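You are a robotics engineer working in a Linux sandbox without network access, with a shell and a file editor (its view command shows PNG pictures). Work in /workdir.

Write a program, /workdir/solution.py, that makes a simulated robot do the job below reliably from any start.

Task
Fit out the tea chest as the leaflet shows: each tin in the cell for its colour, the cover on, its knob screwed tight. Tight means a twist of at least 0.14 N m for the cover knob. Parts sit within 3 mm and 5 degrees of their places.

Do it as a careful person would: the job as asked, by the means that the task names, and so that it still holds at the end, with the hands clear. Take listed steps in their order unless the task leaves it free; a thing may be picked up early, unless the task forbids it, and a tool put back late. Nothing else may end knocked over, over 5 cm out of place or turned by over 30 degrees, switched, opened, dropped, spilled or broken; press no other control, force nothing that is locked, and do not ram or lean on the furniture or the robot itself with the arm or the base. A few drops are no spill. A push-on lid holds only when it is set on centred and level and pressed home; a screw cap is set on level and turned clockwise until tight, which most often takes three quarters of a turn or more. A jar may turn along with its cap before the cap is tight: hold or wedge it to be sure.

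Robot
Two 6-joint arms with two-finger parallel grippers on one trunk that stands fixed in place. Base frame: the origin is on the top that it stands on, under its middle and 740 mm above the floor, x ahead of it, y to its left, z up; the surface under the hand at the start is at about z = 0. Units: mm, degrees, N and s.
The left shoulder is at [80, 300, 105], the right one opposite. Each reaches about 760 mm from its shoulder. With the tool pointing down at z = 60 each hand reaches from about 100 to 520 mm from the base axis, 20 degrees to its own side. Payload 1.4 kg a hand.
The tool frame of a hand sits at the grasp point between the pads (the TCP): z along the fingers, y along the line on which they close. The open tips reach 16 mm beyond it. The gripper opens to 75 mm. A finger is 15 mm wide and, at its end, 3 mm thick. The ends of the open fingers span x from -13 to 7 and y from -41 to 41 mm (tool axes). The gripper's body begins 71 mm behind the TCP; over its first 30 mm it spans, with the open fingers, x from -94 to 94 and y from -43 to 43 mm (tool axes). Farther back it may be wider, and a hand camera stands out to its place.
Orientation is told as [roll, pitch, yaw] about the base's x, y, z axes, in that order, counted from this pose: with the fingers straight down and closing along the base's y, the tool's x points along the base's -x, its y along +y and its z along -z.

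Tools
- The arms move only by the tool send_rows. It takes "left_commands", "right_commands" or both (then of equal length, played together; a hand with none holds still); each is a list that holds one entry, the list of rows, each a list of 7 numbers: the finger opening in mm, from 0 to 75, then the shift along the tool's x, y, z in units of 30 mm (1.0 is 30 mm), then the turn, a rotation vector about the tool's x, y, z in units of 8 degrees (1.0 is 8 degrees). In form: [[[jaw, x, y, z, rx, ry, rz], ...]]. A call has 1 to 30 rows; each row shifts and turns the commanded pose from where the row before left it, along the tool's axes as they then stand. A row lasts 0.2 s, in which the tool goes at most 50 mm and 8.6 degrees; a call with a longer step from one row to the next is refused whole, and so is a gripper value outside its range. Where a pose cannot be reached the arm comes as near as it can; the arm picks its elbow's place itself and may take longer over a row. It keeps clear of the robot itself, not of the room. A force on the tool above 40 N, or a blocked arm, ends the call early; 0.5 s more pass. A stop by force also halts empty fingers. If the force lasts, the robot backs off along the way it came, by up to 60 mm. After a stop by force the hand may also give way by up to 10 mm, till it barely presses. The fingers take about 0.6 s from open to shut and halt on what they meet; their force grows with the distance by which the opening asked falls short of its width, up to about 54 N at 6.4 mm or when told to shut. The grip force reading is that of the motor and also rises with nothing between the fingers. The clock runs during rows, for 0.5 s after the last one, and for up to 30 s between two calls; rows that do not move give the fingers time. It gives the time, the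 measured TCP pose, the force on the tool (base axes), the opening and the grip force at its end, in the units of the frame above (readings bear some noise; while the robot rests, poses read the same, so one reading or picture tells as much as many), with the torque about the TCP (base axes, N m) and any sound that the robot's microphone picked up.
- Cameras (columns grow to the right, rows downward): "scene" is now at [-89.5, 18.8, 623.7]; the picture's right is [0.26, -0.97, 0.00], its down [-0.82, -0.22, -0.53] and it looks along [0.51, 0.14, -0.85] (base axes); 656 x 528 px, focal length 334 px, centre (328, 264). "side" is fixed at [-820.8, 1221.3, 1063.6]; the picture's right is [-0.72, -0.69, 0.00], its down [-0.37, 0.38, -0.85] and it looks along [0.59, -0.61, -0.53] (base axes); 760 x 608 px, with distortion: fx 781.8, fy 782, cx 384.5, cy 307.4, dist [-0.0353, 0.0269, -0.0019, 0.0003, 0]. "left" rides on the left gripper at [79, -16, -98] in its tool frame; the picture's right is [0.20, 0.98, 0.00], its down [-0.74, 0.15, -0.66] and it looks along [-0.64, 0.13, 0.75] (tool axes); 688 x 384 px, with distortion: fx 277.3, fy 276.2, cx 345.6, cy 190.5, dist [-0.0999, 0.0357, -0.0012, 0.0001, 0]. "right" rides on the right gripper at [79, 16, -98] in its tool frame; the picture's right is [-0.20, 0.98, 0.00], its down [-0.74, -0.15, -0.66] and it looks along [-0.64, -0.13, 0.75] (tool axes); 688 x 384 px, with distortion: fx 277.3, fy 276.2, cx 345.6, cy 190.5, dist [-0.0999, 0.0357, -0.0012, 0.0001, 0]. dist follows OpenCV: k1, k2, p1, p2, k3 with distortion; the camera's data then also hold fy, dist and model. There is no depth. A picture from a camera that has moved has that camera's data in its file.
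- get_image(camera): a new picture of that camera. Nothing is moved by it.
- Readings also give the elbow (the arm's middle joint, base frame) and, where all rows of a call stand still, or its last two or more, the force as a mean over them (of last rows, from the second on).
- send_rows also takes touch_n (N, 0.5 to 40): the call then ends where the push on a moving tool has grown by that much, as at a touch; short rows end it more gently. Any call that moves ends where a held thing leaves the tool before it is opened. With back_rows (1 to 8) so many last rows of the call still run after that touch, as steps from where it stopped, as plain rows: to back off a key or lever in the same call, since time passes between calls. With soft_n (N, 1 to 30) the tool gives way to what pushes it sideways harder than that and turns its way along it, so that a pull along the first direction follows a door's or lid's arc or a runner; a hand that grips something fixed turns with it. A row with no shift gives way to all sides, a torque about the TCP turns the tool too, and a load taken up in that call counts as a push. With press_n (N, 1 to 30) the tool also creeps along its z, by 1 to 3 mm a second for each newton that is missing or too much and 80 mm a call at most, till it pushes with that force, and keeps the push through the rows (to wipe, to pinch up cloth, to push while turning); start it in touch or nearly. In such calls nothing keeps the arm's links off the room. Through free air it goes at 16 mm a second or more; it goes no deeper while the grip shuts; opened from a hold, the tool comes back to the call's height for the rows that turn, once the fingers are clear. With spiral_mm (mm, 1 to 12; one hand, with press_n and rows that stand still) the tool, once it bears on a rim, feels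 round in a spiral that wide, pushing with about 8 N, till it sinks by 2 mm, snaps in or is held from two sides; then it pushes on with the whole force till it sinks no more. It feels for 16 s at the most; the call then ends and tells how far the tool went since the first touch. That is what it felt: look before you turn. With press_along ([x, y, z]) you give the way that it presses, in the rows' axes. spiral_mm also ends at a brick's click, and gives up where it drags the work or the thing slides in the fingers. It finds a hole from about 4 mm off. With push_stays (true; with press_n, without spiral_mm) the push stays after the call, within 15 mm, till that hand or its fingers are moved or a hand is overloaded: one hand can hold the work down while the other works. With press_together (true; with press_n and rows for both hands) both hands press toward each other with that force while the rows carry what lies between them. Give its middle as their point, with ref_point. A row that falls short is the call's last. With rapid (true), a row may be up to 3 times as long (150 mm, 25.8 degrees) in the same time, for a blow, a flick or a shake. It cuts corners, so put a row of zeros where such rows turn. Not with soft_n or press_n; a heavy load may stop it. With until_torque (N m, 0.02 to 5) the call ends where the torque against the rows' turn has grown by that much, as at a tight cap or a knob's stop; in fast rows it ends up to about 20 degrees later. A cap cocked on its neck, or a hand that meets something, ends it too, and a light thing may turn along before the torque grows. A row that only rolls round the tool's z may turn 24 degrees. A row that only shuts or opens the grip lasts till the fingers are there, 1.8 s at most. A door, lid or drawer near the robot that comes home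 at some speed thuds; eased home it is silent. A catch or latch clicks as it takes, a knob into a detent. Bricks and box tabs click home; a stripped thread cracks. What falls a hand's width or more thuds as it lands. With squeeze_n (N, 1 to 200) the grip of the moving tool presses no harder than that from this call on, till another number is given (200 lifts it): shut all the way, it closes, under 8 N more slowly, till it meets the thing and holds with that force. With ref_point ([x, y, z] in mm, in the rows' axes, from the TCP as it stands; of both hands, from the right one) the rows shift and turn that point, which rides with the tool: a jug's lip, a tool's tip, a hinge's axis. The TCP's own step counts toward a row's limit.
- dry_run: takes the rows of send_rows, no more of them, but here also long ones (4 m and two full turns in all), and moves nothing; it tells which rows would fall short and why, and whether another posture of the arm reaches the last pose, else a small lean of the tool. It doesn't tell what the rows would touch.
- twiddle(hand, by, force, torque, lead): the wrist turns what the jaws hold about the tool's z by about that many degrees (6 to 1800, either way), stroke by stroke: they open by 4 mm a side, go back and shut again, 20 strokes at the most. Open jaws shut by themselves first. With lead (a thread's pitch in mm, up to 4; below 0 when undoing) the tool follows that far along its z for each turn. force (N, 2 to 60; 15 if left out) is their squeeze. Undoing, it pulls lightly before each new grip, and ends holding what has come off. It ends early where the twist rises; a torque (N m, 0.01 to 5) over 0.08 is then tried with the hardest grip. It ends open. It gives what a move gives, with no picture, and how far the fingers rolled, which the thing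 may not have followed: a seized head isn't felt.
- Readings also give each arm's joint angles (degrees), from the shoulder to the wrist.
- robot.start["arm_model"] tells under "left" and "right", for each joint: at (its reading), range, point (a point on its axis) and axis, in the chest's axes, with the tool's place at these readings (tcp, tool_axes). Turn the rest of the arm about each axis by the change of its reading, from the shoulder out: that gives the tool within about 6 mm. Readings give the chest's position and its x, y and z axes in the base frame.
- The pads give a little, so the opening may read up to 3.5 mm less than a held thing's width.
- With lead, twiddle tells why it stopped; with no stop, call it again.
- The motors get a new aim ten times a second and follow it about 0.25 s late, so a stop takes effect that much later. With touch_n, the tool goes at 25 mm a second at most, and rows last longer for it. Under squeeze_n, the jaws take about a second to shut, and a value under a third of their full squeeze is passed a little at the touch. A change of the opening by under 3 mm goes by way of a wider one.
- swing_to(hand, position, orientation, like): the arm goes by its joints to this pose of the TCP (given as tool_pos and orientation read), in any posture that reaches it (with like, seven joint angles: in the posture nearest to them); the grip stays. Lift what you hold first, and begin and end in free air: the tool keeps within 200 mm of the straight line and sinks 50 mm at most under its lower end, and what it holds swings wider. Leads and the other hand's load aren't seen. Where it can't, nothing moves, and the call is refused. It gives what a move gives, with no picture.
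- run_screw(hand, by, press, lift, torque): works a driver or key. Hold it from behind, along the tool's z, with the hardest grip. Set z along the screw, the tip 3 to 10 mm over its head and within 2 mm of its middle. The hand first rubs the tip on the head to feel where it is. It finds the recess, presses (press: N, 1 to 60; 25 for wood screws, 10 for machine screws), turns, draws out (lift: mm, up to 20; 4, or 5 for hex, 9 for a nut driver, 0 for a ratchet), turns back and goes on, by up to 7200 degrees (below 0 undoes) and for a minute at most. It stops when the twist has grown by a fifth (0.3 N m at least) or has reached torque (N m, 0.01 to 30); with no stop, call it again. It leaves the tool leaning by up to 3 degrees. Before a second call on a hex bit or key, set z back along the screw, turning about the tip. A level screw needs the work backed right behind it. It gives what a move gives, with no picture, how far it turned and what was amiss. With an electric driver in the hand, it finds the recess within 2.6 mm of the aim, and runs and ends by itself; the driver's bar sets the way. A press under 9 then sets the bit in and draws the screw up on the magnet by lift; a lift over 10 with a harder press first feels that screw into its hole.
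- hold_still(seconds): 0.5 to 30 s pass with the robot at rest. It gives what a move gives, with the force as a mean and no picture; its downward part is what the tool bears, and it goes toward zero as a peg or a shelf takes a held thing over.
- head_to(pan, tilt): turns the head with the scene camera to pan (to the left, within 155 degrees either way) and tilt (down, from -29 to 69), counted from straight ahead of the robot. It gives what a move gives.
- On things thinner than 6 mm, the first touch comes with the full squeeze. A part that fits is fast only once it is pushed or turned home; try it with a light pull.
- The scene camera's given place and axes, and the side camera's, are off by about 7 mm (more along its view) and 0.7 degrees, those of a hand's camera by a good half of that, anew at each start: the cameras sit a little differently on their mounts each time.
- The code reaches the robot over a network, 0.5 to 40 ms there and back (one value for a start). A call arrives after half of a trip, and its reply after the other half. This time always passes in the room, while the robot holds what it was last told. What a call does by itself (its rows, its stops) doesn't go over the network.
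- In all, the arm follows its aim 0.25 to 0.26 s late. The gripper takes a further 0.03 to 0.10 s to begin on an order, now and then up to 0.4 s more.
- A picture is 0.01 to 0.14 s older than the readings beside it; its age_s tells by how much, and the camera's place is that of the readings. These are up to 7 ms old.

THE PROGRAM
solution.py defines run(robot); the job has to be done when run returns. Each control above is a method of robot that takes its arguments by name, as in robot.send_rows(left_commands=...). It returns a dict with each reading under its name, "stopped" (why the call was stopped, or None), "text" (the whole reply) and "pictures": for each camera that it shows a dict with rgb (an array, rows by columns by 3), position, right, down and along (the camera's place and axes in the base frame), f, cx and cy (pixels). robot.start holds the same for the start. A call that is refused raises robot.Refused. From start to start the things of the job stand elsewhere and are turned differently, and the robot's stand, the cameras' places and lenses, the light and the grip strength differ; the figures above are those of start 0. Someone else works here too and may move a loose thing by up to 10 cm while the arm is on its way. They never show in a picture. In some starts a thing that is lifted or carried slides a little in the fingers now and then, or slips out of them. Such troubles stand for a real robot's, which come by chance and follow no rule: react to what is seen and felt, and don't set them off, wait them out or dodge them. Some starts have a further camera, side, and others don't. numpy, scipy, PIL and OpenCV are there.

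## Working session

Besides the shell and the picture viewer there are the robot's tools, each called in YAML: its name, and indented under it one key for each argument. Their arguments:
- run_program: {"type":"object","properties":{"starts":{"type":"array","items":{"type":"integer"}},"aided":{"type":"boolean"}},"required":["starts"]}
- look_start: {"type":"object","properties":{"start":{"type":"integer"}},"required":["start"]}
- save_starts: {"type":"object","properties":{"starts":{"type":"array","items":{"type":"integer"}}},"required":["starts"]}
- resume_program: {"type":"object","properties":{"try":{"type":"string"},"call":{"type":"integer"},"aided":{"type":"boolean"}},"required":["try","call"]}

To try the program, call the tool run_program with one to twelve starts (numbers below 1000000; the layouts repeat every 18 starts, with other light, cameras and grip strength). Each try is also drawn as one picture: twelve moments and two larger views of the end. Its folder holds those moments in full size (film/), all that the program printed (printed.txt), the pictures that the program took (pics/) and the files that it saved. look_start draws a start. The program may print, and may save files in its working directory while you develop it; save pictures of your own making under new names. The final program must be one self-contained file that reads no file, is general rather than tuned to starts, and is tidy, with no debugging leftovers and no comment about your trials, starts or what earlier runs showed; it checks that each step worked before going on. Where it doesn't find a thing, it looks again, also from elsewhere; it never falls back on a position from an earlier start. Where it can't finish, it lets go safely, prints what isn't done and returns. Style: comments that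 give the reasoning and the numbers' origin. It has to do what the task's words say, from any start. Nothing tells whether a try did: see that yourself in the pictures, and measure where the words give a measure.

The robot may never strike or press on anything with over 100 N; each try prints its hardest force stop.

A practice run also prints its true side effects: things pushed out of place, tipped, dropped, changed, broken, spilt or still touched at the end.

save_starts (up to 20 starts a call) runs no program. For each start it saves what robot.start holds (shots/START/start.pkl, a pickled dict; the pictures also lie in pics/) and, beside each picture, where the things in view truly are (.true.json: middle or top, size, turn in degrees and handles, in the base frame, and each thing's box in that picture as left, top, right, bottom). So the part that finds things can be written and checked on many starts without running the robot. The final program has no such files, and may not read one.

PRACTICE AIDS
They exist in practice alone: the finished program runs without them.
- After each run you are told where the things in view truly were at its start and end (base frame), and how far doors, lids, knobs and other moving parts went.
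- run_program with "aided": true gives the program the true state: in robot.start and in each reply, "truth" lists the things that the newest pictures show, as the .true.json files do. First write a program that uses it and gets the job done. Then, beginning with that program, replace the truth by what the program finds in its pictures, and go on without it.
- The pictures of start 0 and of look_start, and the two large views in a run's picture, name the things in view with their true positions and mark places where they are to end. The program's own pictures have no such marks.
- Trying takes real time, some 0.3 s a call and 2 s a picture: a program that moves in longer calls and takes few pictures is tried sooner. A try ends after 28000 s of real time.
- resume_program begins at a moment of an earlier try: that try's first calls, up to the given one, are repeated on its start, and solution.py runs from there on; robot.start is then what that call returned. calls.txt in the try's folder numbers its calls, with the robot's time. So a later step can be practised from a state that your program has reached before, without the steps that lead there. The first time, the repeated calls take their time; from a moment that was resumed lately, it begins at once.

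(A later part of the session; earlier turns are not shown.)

```bash
cd /workdir && cat src/40_things.py
```

```text
# ---------------------------------------------------------------- the things
# Sizes are the parts' own, measured in calibrated pictures. A colour is given as ranges of
# hue, saturation and value in a balanced picture, in which the worktop has the value 0.65.

BOARD_TOP = 8.0
FLOOR, RIM = 10.0, 50.0  # of the chest, over its foot
PITCH = 56.0             # from cell to cell


def within(values, low, high, soft):
    """1 inside a range, fading to 0 over a soft border."""
    return np.clip(1 + np.minimum(values - low, high - values) / soft, 0, 1)


def colour_match(hsv, colour):
    hues, saturations, values = colour
    match = within(hsv[..., 1], *saturations, 0.12) * within(np.log(hsv[..., 2] + 1e-3), *np.log(values), 0.35)
    if hues:
        off = (hsv[..., 0] - np.mean(hues) + 180) % 360 - 180
        match = match * within(np.abs(off), 0, np.ptp(hues) / 2, 3 + np.ptp(hues) / 4)
    return match.astype(np.float32)


def hold(point, pad, tilt, yaw=0):
    """The tool's pose in a part's axes: a point of the pads lies on a point of the part, and
    the hand comes from above, leaning toward its camera's side by the tilt."""
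    return frame(point, spin(yaw * Z) @ spin(tilt * Y) @ spin(180 * X)) @ frame(-np.array(pad))


class Thing:
    """Something with a pose (None while that is unknown), a shape and a look."""

    solids = ()
    colour = None
    probes = None   # points that should show in that colour
    distinct = 0.7  # how firmly an outline must have another colour outside
    DOUBT = np.array([3, 3, 1, 0.7, 0.7, 2])  # of a pose that a search gives
    ENOUGH = 0.45   # the merit from which a fit is believed
    SURE = 0.62     # and from which no other way of resting is tried
    HELD_DOUBT = np.array([2.5, 0.4, 2.5, 0.3, 2.5, 0.2])  # of its pose between the pads
    TILES = 8       # how many patches of the worktop a search tests
    margin = 0.0    # room to keep free around it
    last_seen = None  # where it was before it went missing

    def __init__(self, name, pose=None, solids=None):
        self.name, self.pose = name, pose
        if solids:
            self.solids = solids

    @property
    def opaque(self):
        return self.solids

    @property
    def place(self):
        return self.pose[:3, 3]

    def distance(self, points):
        local = carry(inverse(self.pose), points)
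        return np.min([solid.distance(local) for solid in self.solids], 0) - self.margin

    def hides(self, eye, points, grow):
        back = inverse(self.pose)
        eye, points = carry(back, eye), carry(back, points)
        return np.any([solid.hides(eye, points, grow) for solid in self.opaque
                       if solid.distance(eye) > 10], 0)  # a camera doesn't see its own housing

    def skin(self):
        return np.vstack([solid.skin() for solid in self.solids])

    def clashes(self, pose, other):
        """Whether, at a pose, this thing would take up room that another one fills."""
        twin = Thing(self.name, pose, self.solids)
        return min(other.distance(carry(pose, self.core())).min(),
                   twin.distance(carry(other.pose, other.core())).min()) < 12

    def core(self):
        """Points well inside, for where a pose is only roughly known."""
        return np.vstack([Solid(solid.middle, np.maximum(solid.half - 16, 0.1), solid.is_round).skin(10)
                          for solid in self.solids])

    def marks(self, eye):
        return np.vstack([box_marks(solid, eye) for solid in self.solids])

    def facing_marks(self, eye):
        """The marks that the thing itself doesn't hide from an eye."""
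        rows = self.marks(eye)
        for solid in self.opaque:
            rows = rows[~solid.hides(eye, rows[:, :3], -0.4)]
        return rows

    def likeness(self, view, colour=None):
        """For each pixel, how much it looks like this thing, from 0 to 1."""
        colour = colour or self.colour
        if colour not in view.matches:
            view.matches[colour] = colour_match(view.hsv, colour)
        return view.matches[colour]

    def probe(self, view, points):
        return sample(self.likeness(view), view.project(points))

    def upsets(self):
        """The poses in which it can rest at the origin, other than upright."""
        return []

    def leanings(self):
        """The attitudes that it may have when it has fallen on or against something."""
        return []

    def variants(self, pose, ground):
        """What a rough pose over a point of the ground may stand for: guesses for a close
        fit, each with its doubt and a handicap."""
        return [(pose, self.DOUBT, 0)]

    def frailty(self, hold):
        """What a hold adds to the awkwardness of a move by being less sure than the others."""
        return 0

    def openings(self, hold):
        """The least and the greatest opening with which a hold is taken or left."""
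        return self.LOOSE, self.WIDE

    def twins(self, pose):
        """The poses in which it would fill the same room."""
        return [pose, nudged(pose, [0, 0, 0, 0, 0, 180])]

    def twin_like(self, pose, model):
        return min(self.twins(pose), key=lambda twin: length(change_between(model, twin)[3:]))

    def turn_between(self, a, b):
        return length(change_between(a, self.twin_like(b, a))[3:])

    def is_near(self, a, b, shift, turn):
        return length(a[:3, 3] - b[:3, 3]) < shift and self.turn_between(a, b) < turn


# The teas and their colours in the leaflet's order, which is that of the chest's cells.
TEAS = {"breakfast": ((2, 15), (0.5, 1), (0.15, 1.2)), "ginger": ((22, 33), (0.62, 1), (0.25, 1.3)),
        "lemon": ((40, 54), (0.45, 1), (0.2, 1.3)), "mint": ((80, 140), (0.24, 1), (0.08, 0.9)),
        "jasmine": (None, (0, 0.18), (0.3, 1.4)), "earl grey": ((200, 228), (0.35, 1), (0.1, 1)),
        "berry": ((262, 305), (0.25, 1), (0.08, 0.9)), "assam": (None, (0, 0.35), (0.01, 0.26))}


class Chest(Thing):
    """Its origin is the middle of its foot; x points to the back row, y to the red end.
    Once a divider or a tin is in, it counts as a piece of the chest."""

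    PLINTH = Solid((0, 0, 5), (72, 128, 5))
    WALLS = (*[Solid((58.5 * s, 0, 30), (4.5, 119, 20)) for s in (1, -1)],
             *[Solid((0, 114.5 * s, 30), (63, 4.5, 20)) for s in (1, -1)])
    # Its edges are rounded, so it shows about a millimetre less at top and foot.
    SHOWN = tuple(Solid(solid.middle, solid.half - Z) for solid in (PLINTH, *WALLS))
    # Each cell's floor has a dot of its tea's colour.
    DOTS = np.array([[PITCH * row, PITCH * (1.5 - cell), FLOOR] for row in (0.5, -0.5) for cell in range(4)])
    DOT_RADIUS = 15.7
    colour = ((15, 35), (0.28, 0.9), (0.04, 0.55))

    def __init__(self):
        super().__init__("tea chest")
        self.contents, self.probes = {}, self.DOTS.copy()

    @property
    def solids(self):
        return (self.PLINTH, *self.WALLS, *self.contents.values())

    @property
    def opaque(self):
        return (*self.SHOWN, *self.contents.values())

    def rests(self):
        return [frame(axes=spin(yaw * Z)) for yaw in range(-30, 31, 5)]

    def probe(self, view, points):
        pixels = view.project(points)
        return np.stack([sample(self.likeness(view, colour), pixels[..., cell, :])
                         for cell, colour in enumerate(TEAS.values())], -1)

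    def marks(self, eye):
        rows = [ring_marks(dot, self.DOT_RADIUS, LIGHT_INSIDE, 20) for dot in self.DOTS]
        rows += [ring_marks(piece.middle + 35 * Z, Tin.RING, ANY_LINE, 16) if piece.is_round
                 else box_marks(piece, eye, LIGHT_INSIDE) for piece in self.contents.values()]
        walls = box_marks(Solid((0, 0, 30), (62.9, 118.9, 19.1)), eye)
        # Where the walls stand before the plinth, wood meets wood and shows no edge.
        walls = walls[~self.PLINTH.hides(eye, eye + 3 * (walls[:, :3] - eye), 1.5)]
        return np.vstack(rows + [walls, box_marks(self.SHOWN[0], eye)])

    def take_in(self, part):
        shape, place = part.solids[0], carry(inverse(self.pose), part.place)
        if shape.is_round:  # a tin has 2 mm of play in its cell; a divider has hardly any
            self.contents[part] = Solid((*place[:2], part.home[2, 3]), shape.half, is_round=True)
            self.probes[part.cell, 2] = FLOOR + 70
        else:
            self.contents[part] = Solid(part.home[:3, 3], np.abs(part.home[:3, :3]) @ shape.half)
        part.pose = None

    def single_out(self, part):
        part.pose = self.pose @ frame(self.contents.pop(part).middle, part.home[:3, :3])


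class Divider(Thing):
    """Its origin is its middle; x runs along it, z is up when it stands in the chest."""

    colour = ((28, 42), (0.18, 0.62), (0.2, 1.0))
    HALF_HEIGHT = 19.0
    TILES = 50
    WIDE, LOOSE = 28.0, 16.0
    ABOVE, WEIGHT = 52.0, 0.15

    def __init__(self, slot):
        """Slot 0 runs along the chest, slots 1 to 3 across it."""
        self.half = 57.5 if slot else 113.5
        super().__init__("short divider %d" % slot if slot else "long divider",
                         solids=[Solid((0, 0, 0), (self.half, 2, self.HALF_HEIGHT))])
        self.home = (frame((0, PITCH * (2 - slot), FLOOR + self.HALF_HEIGHT)) if slot
                     else frame((FLOOR + self.HALF_HEIGHT) * Z, spin(90 * Z)))
        self.probes = np.linspace((-self.half + 4, 0, 12), (self.half - 4, 0, 12), 8)
        self.rails = [Solid((0, 6 * s, -12), (0.6 * self.half, 3, 7)) for s in (1, -1)]  # while in its rack

    @property
    def opaque(self):
        return [*self.solids, *self.rails]

    def rests(self):
        return [frame(self.HALF_HEIGHT * Z, spin(yaw * Z)) for yaw in range(80, 101, 5)]

    def variants(self, pose, ground):
        # Its long edges fit as well when it is shifted along them.
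        return [(pose @ frame(shift * X), self.DOUBT, 0.1 * bool(shift)) for shift in range(-32, 33, 8)]

    def holds(self):
        # Between the notches, the tips 15 mm under the top edge and so 9 mm over the rails.
        return [hold((x, 0, 4), (0, 0, TIP), tilt) for x in (34, 88) if x < self.half
                for tilt in range(-10, 41, 5)]

    def marks(self, eye):
        return box_marks(self.solids[0], eye, gap=3.0)


class Turned(Thing):
    """A round thing. Its origin is its middle; z points to its top."""

    profile = ()
    DOUBT = np.array([3, 3, 2, 5, 5, 0.01])  # it may lean on the board's edge
    HELD_DOUBT = np.array([2.5, 1.5, 2.5, 2.5, 2.5, 0.2])  # the pads touch it in two spots only

    def skin(self):
        return np.vstack([radius * circle(12) + z * Z for radius, z in self.profile])

    def resting(self, slant, yaw):
        """Its pose on level ground at the origin."""
        angle = math.radians(slant)
        height = (np.array(self.profile) @ [math.sin(angle), -math.cos(angle)]).max()
        return frame(height * Z, spin(yaw * Z) @ spin(slant * Y))

    def rests(self):
        return [self.resting(0, 0)]

    def upsets(self):
        return [self.resting(90, yaw) for yaw in range(0, 360, 24)] + [self.resting(180, 0)]

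    def leanings(self):
        return [frame(axes=spin(yaw * Z) @ spin(slant * Y))
                for slant, count in zip(range(0, 181, 30), (1, 6, 10, 12, 10, 6, 1))
                for yaw in np.arange(count) * 360 / count]

    def variants(self, pose, ground):
        """One view tells little of its slant and height, so it is taken to rest on level
        ground unless it fits much better otherwise. It may also be the other way round."""
        variants = []
        for way, handicap in ((pose, 0), (pose @ frame(axes=spin(180 * Y)), 0.14)):
            variants.append((way, self.DOUBT, handicap + 0.08))
            slant = 90 * round(angle_between(way[:3, 2], Z) / 90)
            level = frame(ground) @ self.resting(slant, heading(way[:3, 2]))
            if self.is_near(level, way, 14, 25):
                doubt = np.array([[3, 3, 1.2], [0.6, 0.6, 5]]) @ np.abs(level[:3, :3])
                variants.append((level, doubt.ravel(), handicap))
        return variants

    def twins(self, pose):
        level = self.twin_like(pose, frame(axes=spin(heading(pose[:3, 2]) * Z)))
        return [nudged(level, [0, 0, 0, 0, 0, yaw]) for yaw in range(0, 360, 10)]

    def twin_like(self, pose, model):
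        axis = pose[:3, 2]
        x = unit(np.cross(model[:3, 1], axis) + 1e-6)
        return frame(pose[:3, 3], np.array([x, np.cross(axis, x), axis]).T)

    def turn_between(self, a, b):
        return angle_between(a[:3, 2], b[:3, 2])


class Tin(Turned):
    solids = (Solid((0, 0, 0), (24, 24, 35), is_round=True),)
    opaque = (Solid((0, 0, 0), (23.5, 23.5, 34), is_round=True),)
    profile = ((22.6, -35), (23.9, -33.7), (23.9, 33.8), (22.7, 35))
    probes = np.vstack([16 * circle(3, z, z + 360) + z * Z for z in (-27, 0, 27)])
    WIDE, LOOSE = 70.0, 55.0
    ABOVE, WEIGHT = 50.0, 0.7
    RING = 19.5

    def __init__(self, tea):
        super().__init__(tea + " tin")
        self.colour, self.cell = TEAS[tea], list(TEAS).index(tea)
        self.home = frame(Chest.DOTS[self.cell] + 35 * Z)
        if tea == "jasmine":
            self.distinct = 0.0  # white on white
        if self.colour[0] is None:
            self.TILES = 200  # black and white are everywhere

    def holds(self):
        """By its top, the tips 18 mm down the 30 that stand proud of the chest. A lying tin
        can also be taken by its middle or its foot, or, where its sides are hemmed in, by its ends."""
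        sideways = [(26, 70), (26, 90), (0, 60), (0, 75), (0, 90), (0, 105), (0, 120), (0, 130),
                    *[(-27, tilt) for tilt in (90, 105, 120, 130, 140, 160, 180)]]
        return ([hold((33 - abs(tilt) / 6) * Z, -2 * X, tilt) for tilt in range(-55, 60, 5)]
                + [hold(height * Z, 5 * Z, sense * tilt) for height, tilt in sideways for sense in (1, -1)]
                + [hold(31 * end * Z, 11 * Z, sense * (90 - end * slant))
                   for slant in range(15, 41, 5) for end in (1, -1) for sense in (1, -1)]
                + [frame(axes=spin(90 * sense * X)) @ hold(5 * Z, 5 * Z, 0) for sense in (1, -1)])

    def frailty(self, hold):
        # Between its ends the pads have no room to spare, and on its rim they have little of it.
        return 10 * (abs(hold[2, 1]) > 0.7) + 6 * (abs(hold[2, 3]) > 33.5)

    def openings(self, hold):
        return (OPEN, OPEN) if abs(hold[2, 1]) > 0.7 else (self.LOOSE, self.WIDE)

    def marks(self, eye):
        """Its outline, the gold band, and the ring printed on its lid, unless that is seen edge-on."""
        ring = ring_marks(35 * Z, self.RING, ANY_LINE, 30 * (angle_between(eye - 35 * Z, Z) < 70))
        return np.vstack([turned_marks(self.profile, eye, 3.5), ring_marks(20.8 * Z, 23.9, ANY_LINE, 44), ring])


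class Knob(Turned):
    solids = (Solid((0, 0, 7), (15, 15, 9), is_round=True), Solid((0, 0, -9), (9, 9, 7), is_round=True))
    opaque = (Solid((0, 0, 7.5), (15, 15, 3.5), is_round=True),)
    profile = ((8.9, -16), (9.3, -4.2), (14.9, 1.8), (14.9, 12.8), (10.4, 16))
    colour = ((16, 32), (0.25, 0.75), (0.08, 0.7))
    probes = np.vstack([10 * circle(5) + 8 * Z, -8 * Z])
    SURE = 1.0
    WIDE, LOOSE = 56.0, 44.0
    ABOVE, WEIGHT = 30.0, 0.1
    home = frame((FLOOR + 82.6 + 16) * Z)

    def holds(self):
        """By its head, or by its stem if that points up."""
        return ([hold(7 * Z, 9 * Z, tilt) for tilt in (*range(-60, 61, 5), -105, -90, -75, 75, 90, 105)]
                + [hold(-10 * Z, 11 * Z, tilt) for tilt in range(120, 241, 5)])

    def marks(self, eye):
        return turned_marks(self.profile, eye, 2.0)


class Cover(Thing):
    """Its origin is the middle of its open underside; its axes are the chest's."""

    solids = (Solid((0, 0, 39.5), (67.5, 123.5, 39.5)), Solid((0, 0, 87), (8, 8, 8), is_round=True))
    opaque = (Solid((0, 0, 81), (15, 15, 1.5), is_round=True),)
    colour = ((34, 50), (0.45, 1), (0.2, 1.2))  # of the brass plate under the stud
    probes = 10 * circle(6) + 82 * Z
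    PLATE = ((16, 79.1), (16, 81.6), (15, 82.6))
    STUD_TOP = 95.0
    WIDE, LOOSE = 30.0, 24.0
    ABOVE, WEIGHT = 82.0, 3.2
    HELD_DOUBT = np.array([1.5, 1.5, 1.5, 2, 2, 2])
    home = frame(FLOOR * Z)
    # The brown edging round its foot is all that shows clearly of the clear box.
    EDGING = (*[Solid((65.8 * s, 0, 2.6), (1.9, 120, 1.95)) for s in (1, -1)],
              *[Solid((0, 121.7 * s, 2.6), (64, 1.9, 1.95)) for s in (1, -1)])

    def rests(self):
        return [frame(axes=spin(yaw * Z)) for yaw in range(0, 180, 4)]

    def holds(self):
        # By the stud, the tips just over the plate.
        return [hold(88.5 * Z, (2, 0, 12), tilt, yaw) for tilt in range(0, 41, 5) for yaw in range(0, 180, 10)]

    def marks(self, eye):
        rows = [box_marks(strip, eye, DARK_INSIDE, 8.0) for strip in self.EDGING]
        lengthwise = [row[np.abs(row[:, 3:6]) @ strip.half > 10] for row, strip in zip(rows, self.EDGING)]
        return np.vstack([turned_marks(self.PLATE, eye, 2.0)] + lengthwise)
```

```bash
cd /workdir && cat src/30_vision.py
```

```text
# ---------------------------------------------------------------- measuring in pictures

# What a mark of a model looks like in a picture.
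OUTLINE, DARK_INSIDE, LIGHT_INSIDE, CREASE, LIGHT_LINE, DARK_LINE, ANY_LINE = range(7)


def marks(points, tangents, outward, kind):
    """Marks are rows of ten numbers: a point, its edge's direction, the way out, the kind."""
    rows = np.empty((len(points), 10))
    rows[:, :3], rows[:, 3:6], rows[:, 6:9], rows[:, 9] = points, tangents, outward, kind
    return rows


def line_marks(a, b, outward, kind, gap=5.0):
    a, b = np.array(a, float), np.array(b, float)
    count = max(2, int(length(b - a) / gap))
    return marks(a + np.outer((np.arange(count) + 0.5) / count, b - a), unit(b - a), outward, kind)


def ring_marks(middle, radius, kind, count):
    spokes = circle(count)
    return marks(middle + radius * spokes, spokes[:, [1, 0, 2]] * [-1, 1, 0], spokes, kind)


def box_marks(box, eye, kind=OUTLINE, gap=5.0):
    """The outline of a box as an eye sees it."""
    eye = eye - box.middle
    rows = [np.empty((0, 10))]
    for along, one, other in ((X, Y, Z), (Y, Z, X), (Z, X, Y)):
        for a, b in itertools.product((one, -one), (other, -other)):
            sees_a, sees_b = (eye @ n > abs(box.half @ n) for n in (a, b))
            if sees_a != sees_b:
                middle, reach = box.middle + (a + b) * box.half, along * box.half
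                rows.append(line_marks(middle - reach, middle + reach, a + b, kind, gap))
    return np.vstack(rows)


def turned_marks(profile, eye, gap):
    """The outline of a turned shape, whose profile lists (radius, z) from foot to top."""
    corners = np.array([(0, profile[0][1]), *profile, (0, profile[-1][1])], float)
    normals = unit(np.diff(corners, axis=0)[:, ::-1] * [1, -1]) + [1e-9, 0]
    # Each face of the profile is in view up to this angle on either side of the eye.
    cosines = corners[:-1, 0] - normals[:, 1] / normals[:, 0] * (eye[2] - corners[:-1, 1])
    spreads = np.degrees(np.arccos(np.clip(cosines / (length(eye[:2]) + 1e-9), -1, 1)))
    rows = []
    for ends in (heading(eye) + spreads, heading(eye) - spreads):
        for face, (radius, z) in enumerate(profile, 1):
            arc = ends[face - 1:face + 1]
            spokes = circle(round(math.radians(np.ptp(arc)) * radius / gap), *arc)
            out, up = normals[face - 1] + normals[face]
            rows.append(marks(radius * spokes + z * Z, spokes[:, [1, 0, 2]] * [-1, 1, 0],
                              out * spokes + up * Z, OUTLINE))
            if 0 < spreads[face] < 180 and corners[face + 1, 1] - z > gap:
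                spoke = circle(1, ends[face], ends[face])[0]
                a, b = corners[face:face + 2] @ [spoke, Z]
                rows.append(line_marks(a, b, normals[face] @ [spoke, Z], OUTLINE, gap))
    rows = np.vstack(rows)
    # A mark with more of the shape before or behind it is no outline.
    rays = rows[:, :3] + np.linspace(-30, 30, 21)[:, None, None] * unit(rows[:, :3] - eye)
    radii = np.interp(rays[..., 2], corners[1:-1, 1], corners[1:-1, 0], 0, 0)
    return rows[(length(rays[..., :2]) > radii - 0.3).all(0)]


def sample(image, pixels):
    """An image's values at pixel places of any array shape."""
    flat = np.clip(pixels, -1e4, 1e4).astype(np.float32).reshape(-1, 2)
    count = len(flat)
    grid = np.resize(flat, (count // 1024 + 1, 1024, 2))  # remap wants a picture-like map
    values = cv2.remap(image, grid, None, cv2.INTER_LINEAR, borderMode=cv2.BORDER_REPLICATE)
    return values.reshape(-1, *image.shape[2:])[:count].reshape(pixels.shape[:-1] + image.shape[2:])


class View:
    """A picture with its lens and the best known pose of its camera."""

    def __init__(self, picture, pose=None):
        self.pose = self.stated_pose(picture) if pose is None else pose
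        self.focal = np.array([picture["f"], picture.get("fy", picture["f"])])
        self.centre = np.array([picture["cx"], picture["cy"]]) - 0.5  # to pixel middles
        self.lens = np.array(picture.get("dist", np.zeros(5)), float)
        self.size = np.array(picture["rgb"].shape[1::-1])
        self.raw = np.array(picture["rgb"], np.uint8)  # dozens of views are kept, so as bytes
        self.gains = self.white_balance()
        self.matches = {}
        self.screens = []  # the robot's own parts, which may stand in the way

    @staticmethod
    def stated_pose(picture):
        axes = np.array([picture["right"], picture["down"], picture["along"]], float).T
        return frame(picture["position"], spin(spin_of(axes)))

    def white_balance(self):
        """Gains that take out the colour cast. The board and the worktop are grey and white, and
        they make up most of the brighter half of what is seen of the work area."""
        rgb = self.raw.astype(np.float32)
        ground = np.mgrid[60:560:12, -560:620:12, 0:1].reshape(3, -1).T
        seen = sample(rgb, self.project(ground[self.shows(ground)]))
        if len(seen) < 30:
            seen = rgb[::8, ::8].reshape(-1, 3)
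        seen = seen[seen.min(1) >= np.percentile(seen.min(1), 60)]
        return 0.65 / np.maximum(np.median(seen, 0), 25)

    @property
    def rgb(self):
        return cv2.transform(self.raw.astype(np.float32), np.diag(self.gains))

    @property
    def hsv(self):
        return cv2.cvtColor(cv2.GaussianBlur(self.rgb, (0, 0), 0.8), cv2.COLOR_RGB2HSV)

    @property
    def eye(self):
        return self.pose[:3, 3]

    def grain(self):
        """Each pixel's edge as a vector at twice its angle, so that both sides of a line
        add up and clutter cancels. Its length goes from 0 (plain) to 1 (a clear edge)."""
        logs = cv2.GaussianBlur(np.log(self.rgb + 0.08), (0, 0), 0.8)
        across, down = np.gradient(logs, axis=(1, 0))
        doubled = np.dstack([(across ** 2 - down ** 2).sum(2), 2 * (across * down).sum(2)])
        return cv2.GaussianBlur(doubled / (length(doubled)[..., None] + 0.015 ** 2), (0, 0), 1.2)

    def project(self, points):
        local = (np.asarray(points, float) - self.eye) @ self.pose[:3, :3]
        depth = np.maximum(local[..., 2], 1e-3)
        x, y = np.clip(local[..., 0] / depth, -9, 9), np.clip(local[..., 1] / depth, -9, 9)
        k1, k2, p1, p2, k3 = self.lens
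        square = np.minimum(x * x + y * y, 3)  # the lens formula folds back outside the picture
        gain = 1 + square * (k1 + square * (k2 + square * k3))
        return self.centre + self.focal * np.stack(
            [x * gain + 2 * p1 * x * y + p2 * (square + 2 * x * x),
             y * gain + p1 * (square + 2 * y * y) + 2 * p2 * x * y], -1)

    def on_level(self, pixels, height):
        """Where the rays through pixels meet a level plane (far away if they never do)."""
        plain = (np.asarray(pixels, float).reshape(-1, 1, 2) - self.centre) / self.focal
        plain = cv2.undistortPoints(plain, np.eye(3), self.lens).reshape(-1, 2)
        rays = np.c_[plain, np.ones(len(plain))] @ self.pose[:3, :3].T
        return self.eye + rays * ((height - self.eye[2]) / np.minimum(rays[:, 2], -1e-3))[:, None]

    def shows(self, points, others=(), grow=2.0):
        """Which points lie in the picture and behind none of the other things."""
        pixels = self.project(points)
        seen = ((pixels > 4) & (pixels < self.size - 5)).all(-1)
        for other in others:
            seen &= ~other.hides(self.eye, points, grow)
        return seen

    def unscreened(self):
        """For every eighth pixel, whether it sees past the robot to the worktop."""
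        pixels = np.mgrid[:self.size[0]:8, :self.size[1]:8].T
        seen = self.shows(self.on_level(pixels, 30), self.screens, 0)
        return seen.reshape(pixels.shape[:2]).astype(np.float32)

    def sharpness(self, points):
        """The pixels to a mm at points near the worktop; 0 where they are out of sight."""
        pixels = self.project(points)
        border = np.clip(np.minimum(pixels, self.size - pixels).min(-1) / 30, 0, 1)
        return (self.focal[0] / length(points - self.eye) * border
                * sample(self.unscreened, pixels / 8))


class Trace:
    """A thing's marks in one view, with the picture's profile across each of them."""

    STEP = 0.5  # px between the samples of a profile

    def __init__(self, view, thing, pose, others, reach):
        rows = thing.facing_marks(carry(inverse(pose), view.eye))
        seen = view.shows(carry(pose, rows[:, :3]), [*others, *view.screens])
        rows, self.exposed = rows[seen], seen.sum() / max(len(seen), 1)
        self.points, self.kinds = rows[:, :3], rows[:, 9].astype(int)

        def drift(ways):
            return (view.project(carry(pose, self.points + 0.01 * ways)) - self.pixels) / 0.01

        self.pixels = view.project(carry(pose, self.points))
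        normals = unit(drift(rows[:, 3:6])[:, ::-1] * [1, -1])
        self.normals = normals * np.sign((normals * drift(rows[:, 6:9])).sum(1) + 1e-9)[:, None]
        # How many pixels each mark moves outward for each mm and degree of the pose.
        ways = [X, Y, Z] + [np.radians(np.cross(axis, self.points)) for axis in (X, Y, Z)]
        self.slopes = np.stack([(drift(way) * self.normals).sum(1) for way in ways], 1)
        self.offsets = np.arange(-round(reach) - 4, round(reach) + 4.1, self.STEP)
        self.rate(view, thing)

    def rate(self, view, thing):
        """Scores each place on each profile from 0 to 1 for how well it fits the mark's kind."""
        places = self.pixels[:, None] + self.offsets[:, None] * self.normals[:, None]
        aside = self.normals[:, None, ::-1] * [1, -1]
        colours = sample(view.rgb, np.array([places - aside, places, places + aside])).mean(0)
        # A camera blurs light, not grey values, so edges are placed with gamma 2.2 undone.
        edge = length(gaussian_filter1d(colours ** 2.2, 1.6, 1, order=1))
        logs = np.log(colours + 0.08)
        step = gaussian_filter1d(logs, 1.6, 1, order=1) / self.STEP
        bend = gaussian_filter1d(logs - logs.mean(1, keepdims=True), 2.2, 1, order=2) / self.STEP ** 2
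        like = sample(thing.likeness(view), places)
        inside, outside = np.roll(like, 5, 1), np.roll(like, -5, 1)
        slant = 0.5 * length(step)  # the shoulder of a step is no line
        strengths = np.array([length(step) * (0.3 + 0.7 * inside) * (1 - thing.distinct * outside),
                              1.7 * step.mean(2), -1.7 * step.mean(2), length(step),
                              -1.7 * bend.mean(2) - slant, 1.7 * bend.mean(2) - slant,
                              length(bend) - slant])
        each = np.arange(len(self.kinds))
        self.strength = np.maximum(strengths[self.kinds, each], 0)
        self.strength[:, :6] = self.strength[:, -6:] = 0
        # A change of 3 % a pixel is about three times the cameras' grain.
        self.score = self.strength ** 2 / (self.strength ** 2 + 0.03 ** 2)
        self.sharp = np.where((self.kinds < LIGHT_LINE)[:, None], edge, length(bend))
        self.rising = np.tanh(8 * step.mean(2)) * (self.kinds < LIGHT_LINE)[:, None]

    def support(self, changes, slack):
        """The summed score of the marks for each of many changes of the pose."""
        score = self.score * np.sqrt(self.strength / (maximum_filter1d(self.strength, 9, 1) + 1e-6))
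        score = gaussian_filter1d(maximum_filter1d(score, 1 + 2 * int(slack), 1), slack, 1)
        at = np.rint((changes @ self.slopes.T - self.offsets[0]) / self.STEP).astype(int)
        return score[np.arange(len(score)), np.clip(at, 0, len(self.offsets) - 1)].sum(1)

    def peaks(self, width):
        """For each mark: the offset of its best edge nearby, its score, and its sense."""
        each = np.arange(len(self.kinds))
        at = (self.strength * np.exp(-0.5 * (self.offsets / width) ** 2)).argmax(1)
        score, rising = self.score[each, at], self.rising[each, at]
        around = np.clip(at, 4, len(self.offsets) - 5)[:, None] + np.arange(-3, 4)
        at = around[each, self.sharp[each[:, None], around].argmax(1)]
        low, top, high = (self.sharp[each, at + k] for k in (-1, 0, 1))
        between = np.clip((high - low) / (2 * np.maximum(2 * top - low - high, 1e-9)), -0.5, 0.5)
        return self.offsets[at] + between * self.STEP, score, rising


class Fit:
    """A thing's pose, fitted to its edges in some views.

    doubt: how far off the first guess may be (one sigma, in the thing's own axes).
    Afterwards, spread is the covariance of the pose, exposed tells which part of the marks
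    is in view, count how many were found where the pose puts them, and share which part of
    those in view that is. lines tells how many marks on printed lines were found beyond
    half of them; that is what tells a tin's top from its foot.
    """

    NOISE = 0.5  # px; thrice the scatter of a mark, as neighbouring marks err together

    def __init__(self, thing, views, guess, doubt, others=()):
        self.thing, self.views, self.others = thing, views, others
        self.guess, self.doubt = guess, np.array(doubt, float)
        self.pose = guess
        self.count = self.share = self.lines = self.exposed = 0
        self.spread = np.diag(self.doubt ** 2)
        for scale in (1.0, 0.3):
            self.search(scale)
        for width in (2.0, 1.5, 1.2):
            self.polish(width)
        sketch(self)  #DEV

    def traces(self, reach):
        traces = [Trace(view, self.thing, self.pose, self.others, reach) for view in self.views]
        return [trace for trace in traces if len(trace.kinds)]

    def search(self, scale):
        """Tries many poses at once and closes in on the best, so stray edges don't mislead."""
        slopes = [trace.slopes for trace in self.traces(1)]
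        if not slopes:
            return
        slopes = np.vstack(slopes)
        traces = self.traces(np.clip(2.5 * scale * length(slopes * self.doubt).max(), 3, 45))
        so_far = change_between(self.guess, self.pose)
        dice = np.random.default_rng(0)
        changes = dice.normal(size=(2500, 6)) * self.doubt * scale * 1.2
        for _ in range(6):
            slack = np.clip((changes @ slopes.T).std(0).mean() / 2.5, 1, 6)
            worth = sum(trace.support(changes, slack) for trace in traces)
            worth -= 0.004 * len(slopes) * (((so_far + changes) / self.doubt) ** 2).sum(1)
            best = changes[np.argsort(-worth)[:25]]
            scatter = dice.normal(size=(700, 25)) @ (best - best.mean(0)) / 5
            changes = np.vstack([best, best[dice.integers(10, size=700)] + 0.7 * scatter])
        self.pose = nudged(self.pose, best[0])

    def polish(self, width):
        """Robust least squares. A seventh unknown takes up how far light bleeds into dark."""
        traces = self.traces(4)
        if not traces:
            return
        offsets, scores, rising = np.hstack([trace.peaks(width) for trace in traces])
        slopes = np.c_[np.vstack([trace.slopes for trace in traces]), rising]
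        firmness = 1 / np.r_[self.doubt, 0.15] ** 2
        so_far = np.r_[change_between(self.guess, self.pose), 0]
        change = np.zeros(7)
        for _ in range(6):
            misses = offsets - slopes @ change
            weights = scores / (1 + (misses / (0.7 * width)) ** 2) ** 2 / self.NOISE ** 2
            spread = np.linalg.inv(slopes.T * weights @ slopes + np.diag(firmness))
            change = spread @ (slopes.T @ (weights * offsets) - firmness * so_far)
        self.pose, self.spread = nudged(self.pose, change), spread[:6, :6]
        found = (np.abs(misses) < 1.2) & (scores > 0.4)
        self.count, self.share = int(found.sum()), float(found.mean())
        self.lines = (found - 0.5) @ (np.hstack([trace.kinds for trace in traces]) == ANY_LINE)
        self.exposed = max(trace.exposed for trace in traces)

    def colour(self):
        """From 0 to 1: how well the thing's colour shows."""
        probes = carry(self.pose, self.thing.probes)
        likes = np.hstack([self.thing.probe(view, probes)[view.shows(probes, [*self.others, *view.screens])]
                           for view in self.views])
        return min(1, likes.mean() / 0.7) if len(likes) else 0.7

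    @property
    def shape(self):
        """From 0 to 1: how well its edges show."""
        return self.share * min(1, self.exposed / 0.4)

    @property
    def merit(self):
        return self.shape * self.colour


def promise(thing, view, points):
    """How much there is of both a thing's colour and of edges about some points."""
    blur = min(20, 14 * view.focal[0] / np.median(length(points - view.eye)))
    return sample(np.sqrt(cv2.blur(length(view.grain), (int(3.5 * blur),) * 2).clip(0, 0.2))
                  * cv2.GaussianBlur(thing.likeness(view), (0, 0), blur / 3), view.project(points))


def resemblance(thing, view, rest, places):
    """How well a thing's edges and colour match a view, for places that lie close together."""
    pose = frame(places.mean(0)) @ rest
    rows = thing.facing_marks(carry(inverse(pose), view.eye))
    rows = rows[::1 + len(rows) // 60]
    x, y = unit(view.project(carry(pose, rows[:, :3] + 0.1 * rows[:, 3:6]))
                - view.project(carry(pose, rows[:, :3]))).T
    grain = sample(view.grain, view.project(places[:, None] + carry(rest, rows[:, :3])))
    return ((grain * np.c_[y * y - x * x, -2 * x * y]).sum(2).mean(1)
            * thing.probe(view, places[:, None] + carry(rest, thing.probes)).mean(1))


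def guesses_for(thing, views, rests, places, others=()):
    """The likeliest few poses of a thing that rests at one of many places, clear of others.
    Views count by their sharpness, and a place that few of them show counts for less."""
    middle = carry(rests[0], thing.probes).mean(0)
    for other in others:
        places = places[other.distance(places + middle) > 12]
    middles = places + middle
    weights = np.array([view.sharpness(middles) for view in views])
    hope = sum(weight * promise(thing, view, middles) for weight, view in zip(weights, views))
    hope = hope / (weights.sum(0) + 0.5)
    numbers = np.floor(places[:, :2] / 80) @ [1, 100]  # within a tile, the thing looks alike
    tiles = sorted((np.flatnonzero(numbers == number) for number in np.unique(numbers[hope > 0.01])),
                   key=lambda tile: -hope[tile].max())
    found = []
    for tile in tiles[:thing.TILES]:
        tile = tile[hope[tile] > 0.4 * hope[tile].max()]
        group, weight = places[tile], weights[:, tile]
        best = [k for k in np.argsort(-weight.sum(1))[:6] if weight[k].any()]
        # Views disagree by some millimetres, so a place also profits from its neighbours.
        gaps, neighbours = KDTree(group).query(group, range(1, min(len(group), 13) + 1))
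        for rest in rests:
            worth = sum(weight[k] * (resemblance(thing, views[k], rest, group)[neighbours]
                                     * np.exp(-(gaps / 10) ** 2)).max(1) for k in best)
            worth = worth / (weight[best].sum(0) + 0.5)
            found.append((worth.max(), frame(group[worth.argmax()]) @ rest))
    found.sort(key=lambda entry: -entry[0])
    poses = []
    for worth, pose in found:
        if len(poses) == 5 or worth < 0.5 * found[0][0] and poses:
            break
        if not (any(thing.is_near(pose, other, 15, 25) for other in poses)
                or any(thing.clashes(pose, other) for other in others)):
            poses.append(pose)
    return poses


def borne_out(thing, views, guess, doubt, others):
    """Fits a guess in each of its four best views. Gives their joint merit and the pose."""
    points = carry(guess, thing.probes)
    weights = np.array([(view.sharpness(points) * view.shows(points, others)).mean() for view in views])
    best = [k for k in np.argsort(-weights)[:4] if weights[k] > 0.1]
    fits = [Fit(thing, [views[k]], guess, doubt, others) for k in best]
    shapes = weights[best] * [fit.shape * (1 + 0.005 * fit.lines) for fit in fits]
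    if not shapes.any():
        return 0.0, guess
    change = np.average([change_between(guess, fit.pose) for fit in fits], 0, shapes ** 3)
    colour = np.mean(sorted(fit.colour for fit in fits)[-2:])  # in some views a glare bleaches it
    note('  borne', thing.name, guess[:3, 3].round(), round(angle_between(guess[:3, 2], Z)), np.array(best), weights[best], shapes / weights[best], np.array([fit.colour for fit in fits]), '-> %.2f' % (colour * shapes.sum() / (weights[best].sum() + 0.3)))  #DEV
    return colour * shapes.sum() / (weights[best].sum() + 0.3), nudged(guess, change)
```

```bash
cd /workdir && cat src/50_arm.py
```

```text
# ---------------------------------------------------------------- one arm


class Setback(Exception):
    """A step didn't go as planned, perhaps because a thing isn't where it was thought to be."""

    def __init__(self, reason, thing=None):
        super().__init__(reason)
        self.thing = thing


class Missing(Setback):
    def __init__(self, thing):
        super().__init__("the %s isn't where it was expected" % thing.name, thing)


class Calibration:
    """Where the tool and its camera truly are for given joint readings.

    The unknowns, in order: the joints' zeros, the pose of the arm's foot, the pose of the
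    camera on the hand, and how far four of the joints sag (degrees per N m). Their sigmas
    follow the robot's description; the usual sag and the gears' play are measured ones.
    """

    USUAL = np.r_[np.zeros(18), 0.05, 0.07, 0.35, 0.85]
    SIGMA = np.r_[[2.2] * 6, 22, 16, 5, 0.8, 0.8, 1.5, 2.5, 2.5, 3.5, [0.3] * 3, 0.04, 0.12, 0.2, 0.3]
    PLAY = np.array([0.15, 0.05, 0.03, 0.05, 0.07, 0.08])

    def __init__(self, side):
        self.side = side
        self.values, self.load = self.USUAL.copy(), np.zeros(4)
        self.sightings = []  # (posture, the chest's pose, that pose as the camera saw it, weight)
        self.fingers = []    # (the hand's pose as its camera saw it, weight)

    def mount(self):
        return nudged(camera_mount(self.side), self.values[12:18])

    def foot(self):
        stated = frame(shoulder(self.side))
        return nudged(stated, self.values[6:12]) @ inverse(stated)

    def sag(self, joints):
        chain = links(self.side, joints)
        return np.r_[0, self.values[18:], 0] * (weight_torques(*chain) + load_torques(*chain, self.load))

    def tool(self, joints, lean=0.0):
        """lean tells, from -1 to 1, which way each joint last turned."""
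        true = joints + self.values[:6] + self.sag(joints) - self.PLAY * lean
        return self.foot() @ tool_pose(self.side, true)

    def joints(self, pose):
        """The readings at which the tool truly has this pose; None beyond reach."""
        true = joints_for(self.side, inverse(self.foot()) @ pose)
        if leeway(true) < -10:
            return None
        return true - self.values[:6] - self.sag(true - self.values[:6])

    @staticmethod
    def weight(spread, floor):
        return np.linalg.cholesky(np.linalg.inv(spread + np.diag(np.square(floor)))).T

    def misses(self):
        mount = self.mount()
        return np.array([weight @ change_between(chest, self.tool(*posture) @ mount @ seen)
                         for posture, chest, seen, weight in self.sightings])

    def see_fingers(self, view, opening):
        hand, view = Hand(self.side, opening, None), copy.copy(view)
        view.pose, view.screens = np.eye(4), []
        fit = Fit(hand, [view], inverse(camera_mount(self.side)), [4, 4, 4, 0.6, 0.6, 0.6])
        note('fingers', opening, change_between(inverse(camera_mount(self.side)), fit.pose), fit.count, '%.2f' % fit.share, np.sqrt(np.diag(fit.spread)))  #DEV
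        if fit.share > 0.5:
            self.fingers.append((fit.pose, self.weight(fit.spread, [0.8, 0.4, 0.8, 0.1, 0.1, 0.1])))

    def solve(self):
        def residuals(values):
            self.values = values
            fingers = [weight @ change_between(np.eye(4), self.mount() @ seen) / len(self.fingers) ** 0.5
                       for seen, weight in self.fingers]
            return np.r_[self.misses().ravel(), np.ravel(fingers), (values - self.USUAL) / self.SIGMA]

        self.values = least_squares(residuals, self.values, x_scale=self.SIGMA, loss="soft_l1",
                                    f_scale=2.5, max_nfev=6).x


class Arm:
    """Moves one arm and knows its state. All poses are true ones.

    The joints are springs with friction, and the hand gives way by about 5 mm a newton
    sideways and 2 mm a newton upward. So a light push is made by aiming a little beyond
    what is touched, and the readings tell whether the hand got through.
    """

    def __init__(self, robot, name):
        self.robot, self.name = robot, name
        self.side = 1 if name == "left" else -1
        self.calibration = Calibration(self.side)
        self.joints, self.lean = None, np.zeros(6)
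        self.load, self.grip = None, None  # what is held, and its pose in the tool's axes
        self.read(robot.start)
        self.start_afresh()
        # How far each joint trails its aim, turning up and turning down; learnt on the way.
        self.drag = np.array([[0.3, 0.65, 0.6, 0.35, 0.4, 0.4], [0.3, 0.7, 0.55, 0.35, 0.4, 0.4]])
        self.jaw = OPEN

    def start_afresh(self):
        """At the start and after a stop, rows count from where the arm stands."""
        self.aim = self.joints     # what the motors were last told
        self.wanted = self.joints  # the same without the lead that friction needs
        self.sense = np.zeros(6)   # which way each joint is being led, from -1 to 1
        self.commanded = tool_pose(self.side, self.joints)  # the sum of all rows

    def read(self, reply):
        joints = np.delete(reply[self.name + "_joint angles"], 2)  # the third joint is a dummy
        # The angles come rounded to 0.1 degree; the tool's place, good to 0.1 mm, refines them.
        lever = levers(self.side, joints)
        miss = reply[self.name + "_tool_pos"] - tool_pose(self.side, joints)[:3, 3]
        joints = joints + lever.T @ np.linalg.solve(lever @ lever.T + (0.12 / 0.03) ** 2 * np.eye(3), miss)
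        if self.joints is not None:
            moved = np.where(np.abs(joints - self.joints) > 0.11, joints - self.joints, 0)
            self.lean = np.clip(self.lean + moved / Calibration.PLAY, -1, 1)
        self.joints = joints
        self.opening = reply[self.name + "_gripper_width"]
        self.force = np.array(reply.get(self.name + "_mean force", reply[self.name + "_ft_force"]))
        self.moment = np.array(reply[self.name + "_moment"])
        if self.load:
            self.load.pose = self.tool @ self.grip
        self.reply = reply  #DEV

    @property
    def tool(self):
        return self.calibration.tool(self.joints, self.lean)

    @property
    def is_empty(self):
        """Whether the fingers have shut on nothing. The thinnest part reads 3 mm."""
        return self.opening < 1.5

    @property
    def is_resting(self):
        return np.abs(self.joints - REST)[1:].max() < 4

    @property
    def pace(self):
        """The speed for long ways, in mm/s."""
        return 110 if self.load else 220

    def view(self):
        picture = self.robot.get_image(camera=self.name)["pictures"][self.name]
        view = View(picture, self.tool @ self.calibration.mount())
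        view.screens = [Hand(self.side, self.opening, self.tool)]
        keep(self, view, picture)  #DEV
        return view

    def reach(self, pose):
        joints = self.calibration.joints(pose)
        if leeway(joints) < 0:
            raise Setback("a pose is beyond the %s arm's reach" % self.name)
        return joints

    def row_to(self, aim):
        """The next row. The robot reads three decimals, so what they leave out goes into the next one."""
        row = (change_between(self.commanded, tool_pose(self.side, aim)) / ROW_UNITS).round(3)
        self.aim, self.commanded = aim, nudged(self.commanded, row * ROW_UNITS)
        return [float(self.jaw), *row.tolist()]

    def play(self, aims, **how):
        """Sends joint aims as rows, split where a step is more than a row may take."""
        steps = []
        for aim in aims:
            last = steps[-1] if steps else self.aim
            change = change_between(tool_pose(self.side, last), tool_pose(self.side, aim))
            count = 1 + int(max(length(change[:3]) / 48, length(change[3:]) / 8.4))
            steps += list(np.linspace(last, aim, count + 1)[1:])
        for first in range(0, len(steps), 30):
            rows = [self.row_to(aim) for aim in steps[first:first + 30]]
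            reply = self.robot.send_rows(**{self.name + "_commands": [rows]}, **how)
            self.read(reply)
            heard(self)  #DEV
            if reply["stopped"] or "short by" in reply["text"]:
                self.start_afresh()
                if "left the tool" in reply["text"]:
                    self.check_load(gone=True)
                raise Setback("the %s arm %s" % (self.name, reply["stopped"] or "fell short"))
            self.check_load(gone=self.is_empty)

    def check_load(self, gone):
        load = self.load
        if load and gone:
            self.bear(None)
            raise Missing(load)

    def droop(self, posture):
        """By how much the load pulls the joints off their aims."""
        return load_torques(*links(self.side, posture), self.calibration.load) / STIFFNESS

    def bear(self, load, grip=None):
        self.load, self.grip = load, grip
        self.calibration.load = np.r_[carry(grip, load.solids[0].middle), load.WEIGHT] if load else np.zeros(4)

    def follow(self, postures):
        """Goes through postures, one a row, leading each joint by as much as it trails."""
        aims = []
        for posture in postures:
            self.sense = np.clip(self.sense + (posture - self.wanted) / 0.1, -1, 1)
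            self.wanted = posture
            lead = self.sense * np.where(self.sense > 0, *self.drag)
            aims.append(np.clip(posture + lead - self.droop(posture), LOWEST, HIGHEST))
        self.play(aims)

    def move(self, postures, speed):
        """Moves through free air, straight in joint space, at a speed in mm/s."""
        corners = np.array([self.joints, *postures])
        fine = np.vstack([np.linspace(a, b, 4, endpoint=False) for a, b in zip(corners, corners[1:])]
                         + [corners[-1]])
        poses = [tool_pose(self.side, joints) for joints in fine]
        steps = np.array([change_between(a, b) for a, b in zip(poses, poses[1:])])
        # A row lasts 0.2 s and may turn by 8.6 degrees. The first and last go at half pace.
        rows = np.maximum(length(steps[:, :3]) / (0.2 * speed), length(steps[:, 3:]) / min(7.5, speed / 12))
        clock = np.r_[0, np.cumsum(rows + 1e-9)]
        pace = np.ones(math.ceil(clock[-1] + min(1.0, clock[-1] / 2)))
        pace[[0, -1]] = 0.5
        times = np.cumsum(pace) / pace.sum() * clock[-1]
        self.wanted = self.joints
        self.follow(np.array([np.interp(times, clock, column) for column in fine.T]).T)
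        if length(tool_pose(self.side, self.joints)[:3, 3] - poses[-1][:3, 3]) > 14:
            self.relax()
            raise Setback("something holds the %s arm back" % self.name)
        turned = (np.abs(self.sense) == 1) & (np.abs(corners[-1] - corners[0]) > 0.12)
        trail = np.clip((self.aim + self.droop(self.joints) - self.joints) * self.sense, -0.3, 1.3)
        for drag, sense in zip(self.drag, (1, -1)):
            drag += 0.4 * (trail - drag) * (turned & (self.sense == sense))

    def line(self, start, end, count):
        change = change_between(start, end)
        return [self.reach(nudged(start, change * (k + 1) / count)) for k in range(count)]

    def glide(self, pose, speed=60):
        """Moves the tool along a straight line through free air."""
        start = self.tool
        self.move(self.line(start, pose, 1 + int(length(pose[:3, 3] - start[:3, 3]) / 12)), speed)

    def push(self, poses, rows):
        """Aims through poses, in so many rows each, whatever holds the hand back."""
        poses = [self.calibration.tool(self.wanted), *poses]
        self.follow([joints for a, b in zip(poses, poses[1:]) for joints in self.line(a, b, rows)])

    def settle(self, pose, point, slack, speed=60):
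        """Brings a point (in the tool's axes) to within a slack of where a pose has it,
        seen from above. Shoulder and elbow only move in jumps, so the last trims are left
        to the first joint and the wrist."""
        self.glide(pose, speed)
        for _ in range(8):
            tool = self.tool
            miss = carry(pose, point) - carry(tool, point)
            turn = spin_of(pose[:3, :3] @ tool[:3, :3].T)
            if abs(miss[2]) > 1.5 * slack + 0.5 or length(miss) > 5:
                self.glide(pose)
            elif length(miss[:2]) > slack or abs(turn[2]) > 0.4 * slack:
                axes = links(self.side, self.joints)[1]
                at = carry(tool_pose(self.side, self.joints), point)
                effect = np.vstack([levers(self.side, self.joints, at)[:2], 2 * axes[:, 2]]) * [1, 0, 0, 1, 0, 1]
                trim = np.linalg.solve(effect.T @ effect + 0.1 * np.eye(6), effect.T @ np.r_[miss[:2], 2 * turn[2]])
                self.move([self.joints + trim], speed)
            else:
                break
        note('settled', _, miss, turn)  #DEV
        if length(carry(pose, point) - carry(self.tool, point)) > slack + 4:
            self.relax()
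            raise Setback("the %s arm doesn't come to its aim" % self.name)

    def relax(self):
        self.wanted, self.sense = self.joints, np.zeros(6)
        self.play([(self.aim + self.joints) / 2, self.joints])

    def set_jaw(self, opening, **how):
        self.jaw = opening
        self.play([self.aim] * 2, **how)

    def body(self, joints=None, margin=0.0):
        """The arm as things, to hide others or to stand in their way. The first two are its foot."""
        joints = self.joints if joints is None else joints
        points = carry(self.calibration.foot(), links(self.side, joints + self.calibration.values[:6])[0])
        spans = [(points[0] * [1, 1, 0], points[0] + 40 * Z, 52)]
        for a, b, radius in ((1, 2, 50), (2, 3, 50), (3, 4, 48)):
            over = 35 * unit(points[b] - points[a])
            spans.append((points[a] - over, points[b] + over, radius))
        pieces = [Thing("arm's plate", frame(spans[0][0]), [Solid((0, 0, 0), (38, 102, 4))]),
                  *[rod("arm", *span) for span in spans],
                  Hand(self.side, self.opening, self.calibration.tool(joints))]
        for piece in pieces:
            piece.margin = margin
        return pieces

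    def clearances(self, postures, obstacles, opening=None, cargo=None):
        """For each posture, the least distance from the arm, its hand and a cargo (points in
        the tool's axes) to the obstacles."""
        return self.gaps(postures, obstacles, opening, cargo).min(0)

    def gaps(self, postures, obstacles, opening=None, cargo=None):
        skin = hand_shape(self.side, round(self.opening if opening is None else opening))[1]
        if cargo is not None:
            skin = np.vstack([skin, cargo])
        foot, points = self.calibration.foot(), []
        for posture in postures:
            axles, _, tool = links(self.side, posture + self.calibration.values[:6] + self.calibration.sag(posture))
            points.append(np.vstack([np.linspace(axles[1], axles[2], 7)[4:6],
                                     np.linspace(axles[2], axles[3], 7), axles[4], carry(tool, skin)]))
        points, radii = carry(foot, np.array(points)), np.r_[[48.0] * 10, np.zeros(len(skin))]
        return np.array([(thing.distance(points) - radii).min(1) for thing in obstacles])

    def own_gap(self, posture, opening=OPEN):
        """How far the hand is from where the robot would halt it for coming too near to its
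        own upper arm or to a foot. The sizes are fitted to dry_run's verdicts, to within 5 mm."""
        axles, _, tool = links(self.side, posture)
        skin = hand_shape(self.side, round(opening))[1]
        points, along = carry(tool, skin), unit(axles[2] - axles[1])
        beside = points - axles[1] - np.outer(np.maximum((points - axles[1]) @ along, 0), along)
        return min((length(beside) - np.where(skin[:, 0] > 60, 39.5, 48.5)).min(),  # camera, else
                   Solid(axles[0] * [1, 1, 0], (38, 101, 60)).distance(points).min(),
                   Solid(axles[0] * [1, -1, 0], (38, 101, 60)).distance(points).min() - 6)

    def lifted(self, joints, height):
        """A posture with the hand higher. Pointing straight down, the tool can't rise far,
        so it leans outward, and goes in or out, by as much as it must."""
        tool = self.calibration.tool(joints)
        pivot = carry(tool, self.grip[:3, 3] if self.load else TIP * Z)
        outward = unit((pivot - shoulder(self.side)) * [1, 1, 0])
        for slope, lean in itertools.product((0, -0.3, 0.3, -0.8, 0.8), range(0, 45, 4)):
            moved = frame(pivot + height * (Z + slope * outward), spin(lean * np.cross(outward, Z)))
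            higher = self.calibration.joints(moved @ frame(-pivot) @ tool)
            if leeway(higher) > 2 and self.own_gap(higher) > min(10, self.own_gap(joints) + 1):
                return higher
        return joints

    def route(self, goal, obstacles):
        """The shortest way to a posture that keeps 22 mm from each obstacle, or, near its
        ends, nearly as much as these have. None if there is no such way."""
        ends, opening = np.array([self.joints, goal]), max(self.opening, self.jaw)
        cargo = carry(self.grip, self.load.skin()) if self.load else None

        def tips_and_gaps(postures):
            own = [2.5 * self.own_gap(posture, opening) for posture in postures]  # 9 mm will do
            return (np.array([tool_pose(self.side, posture)[:3, 3] for posture in postures]),
                    np.vstack([self.gaps(postures, obstacles, opening, cargo), own]).T)

        def are_free(postures):
            tips, gaps = tips_and_gaps(postures)
            away = np.maximum(length((tips - end_tips[:, None]) * [1, 1, 0.2]) - 20, 0)
            needed = np.minimum(end_gaps, 0.7 * end_gaps)[:, None] - 2 + 0.3 * away[..., None]
            return (gaps >= needed.min(0, initial=22)).all(1)

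        end_tips, end_gaps = tips_and_gaps(ends)
        stops = np.array([self.lifted(end, height) for end in ends for height in (30, 60, 100, 170)]
                         + [np.r_[end[0], REST[1:5], roll] for end in ends for roll in (end[5], 0)])
        dice = np.random.default_rng(0)
        for scattered in (0, 80):  # more stops, strewn about the plain ones, if these don't do
            more = dice.choice(stops, scattered) + dice.normal(size=(scattered, 6)) * 60 / SWEEP
            stops = np.array([stop for stop in (*stops, *more) if leeway(stop) > 0])
            way = shortest_way(np.vstack([ends, stops[are_free(stops)]]), are_free)
            if way:
                return way
        return None


def shortest_way(postures, are_free):
    """From the first posture to the second, by way of others. A leg is only tested once it
    lies on the shortest way that is left."""
    spans = (postures - postures[:, None]) * SWEEP
    costs = length(spans) + 30

    @functools.cache
    def is_free(a, b):
        return are_free(np.linspace(postures[a], postures[b], 2 + int(np.abs(spans[a, b]).max() / 20))).all()

    for _ in range(150):
        totals, following = dijkstra(costs, indices=1, return_predecessors=True)
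        if np.isinf(totals[0]):
            break
        way = [0]
        while way[-1] != 1:
            way.append(following[way[-1]])
        blocked = next((leg for leg in zip(way, way[1:]) if not is_free(*leg)), None)
        if not blocked:
            return list(postures[way[1:]])
        costs[blocked] = costs[blocked[::-1]] = np.inf
    return None
```

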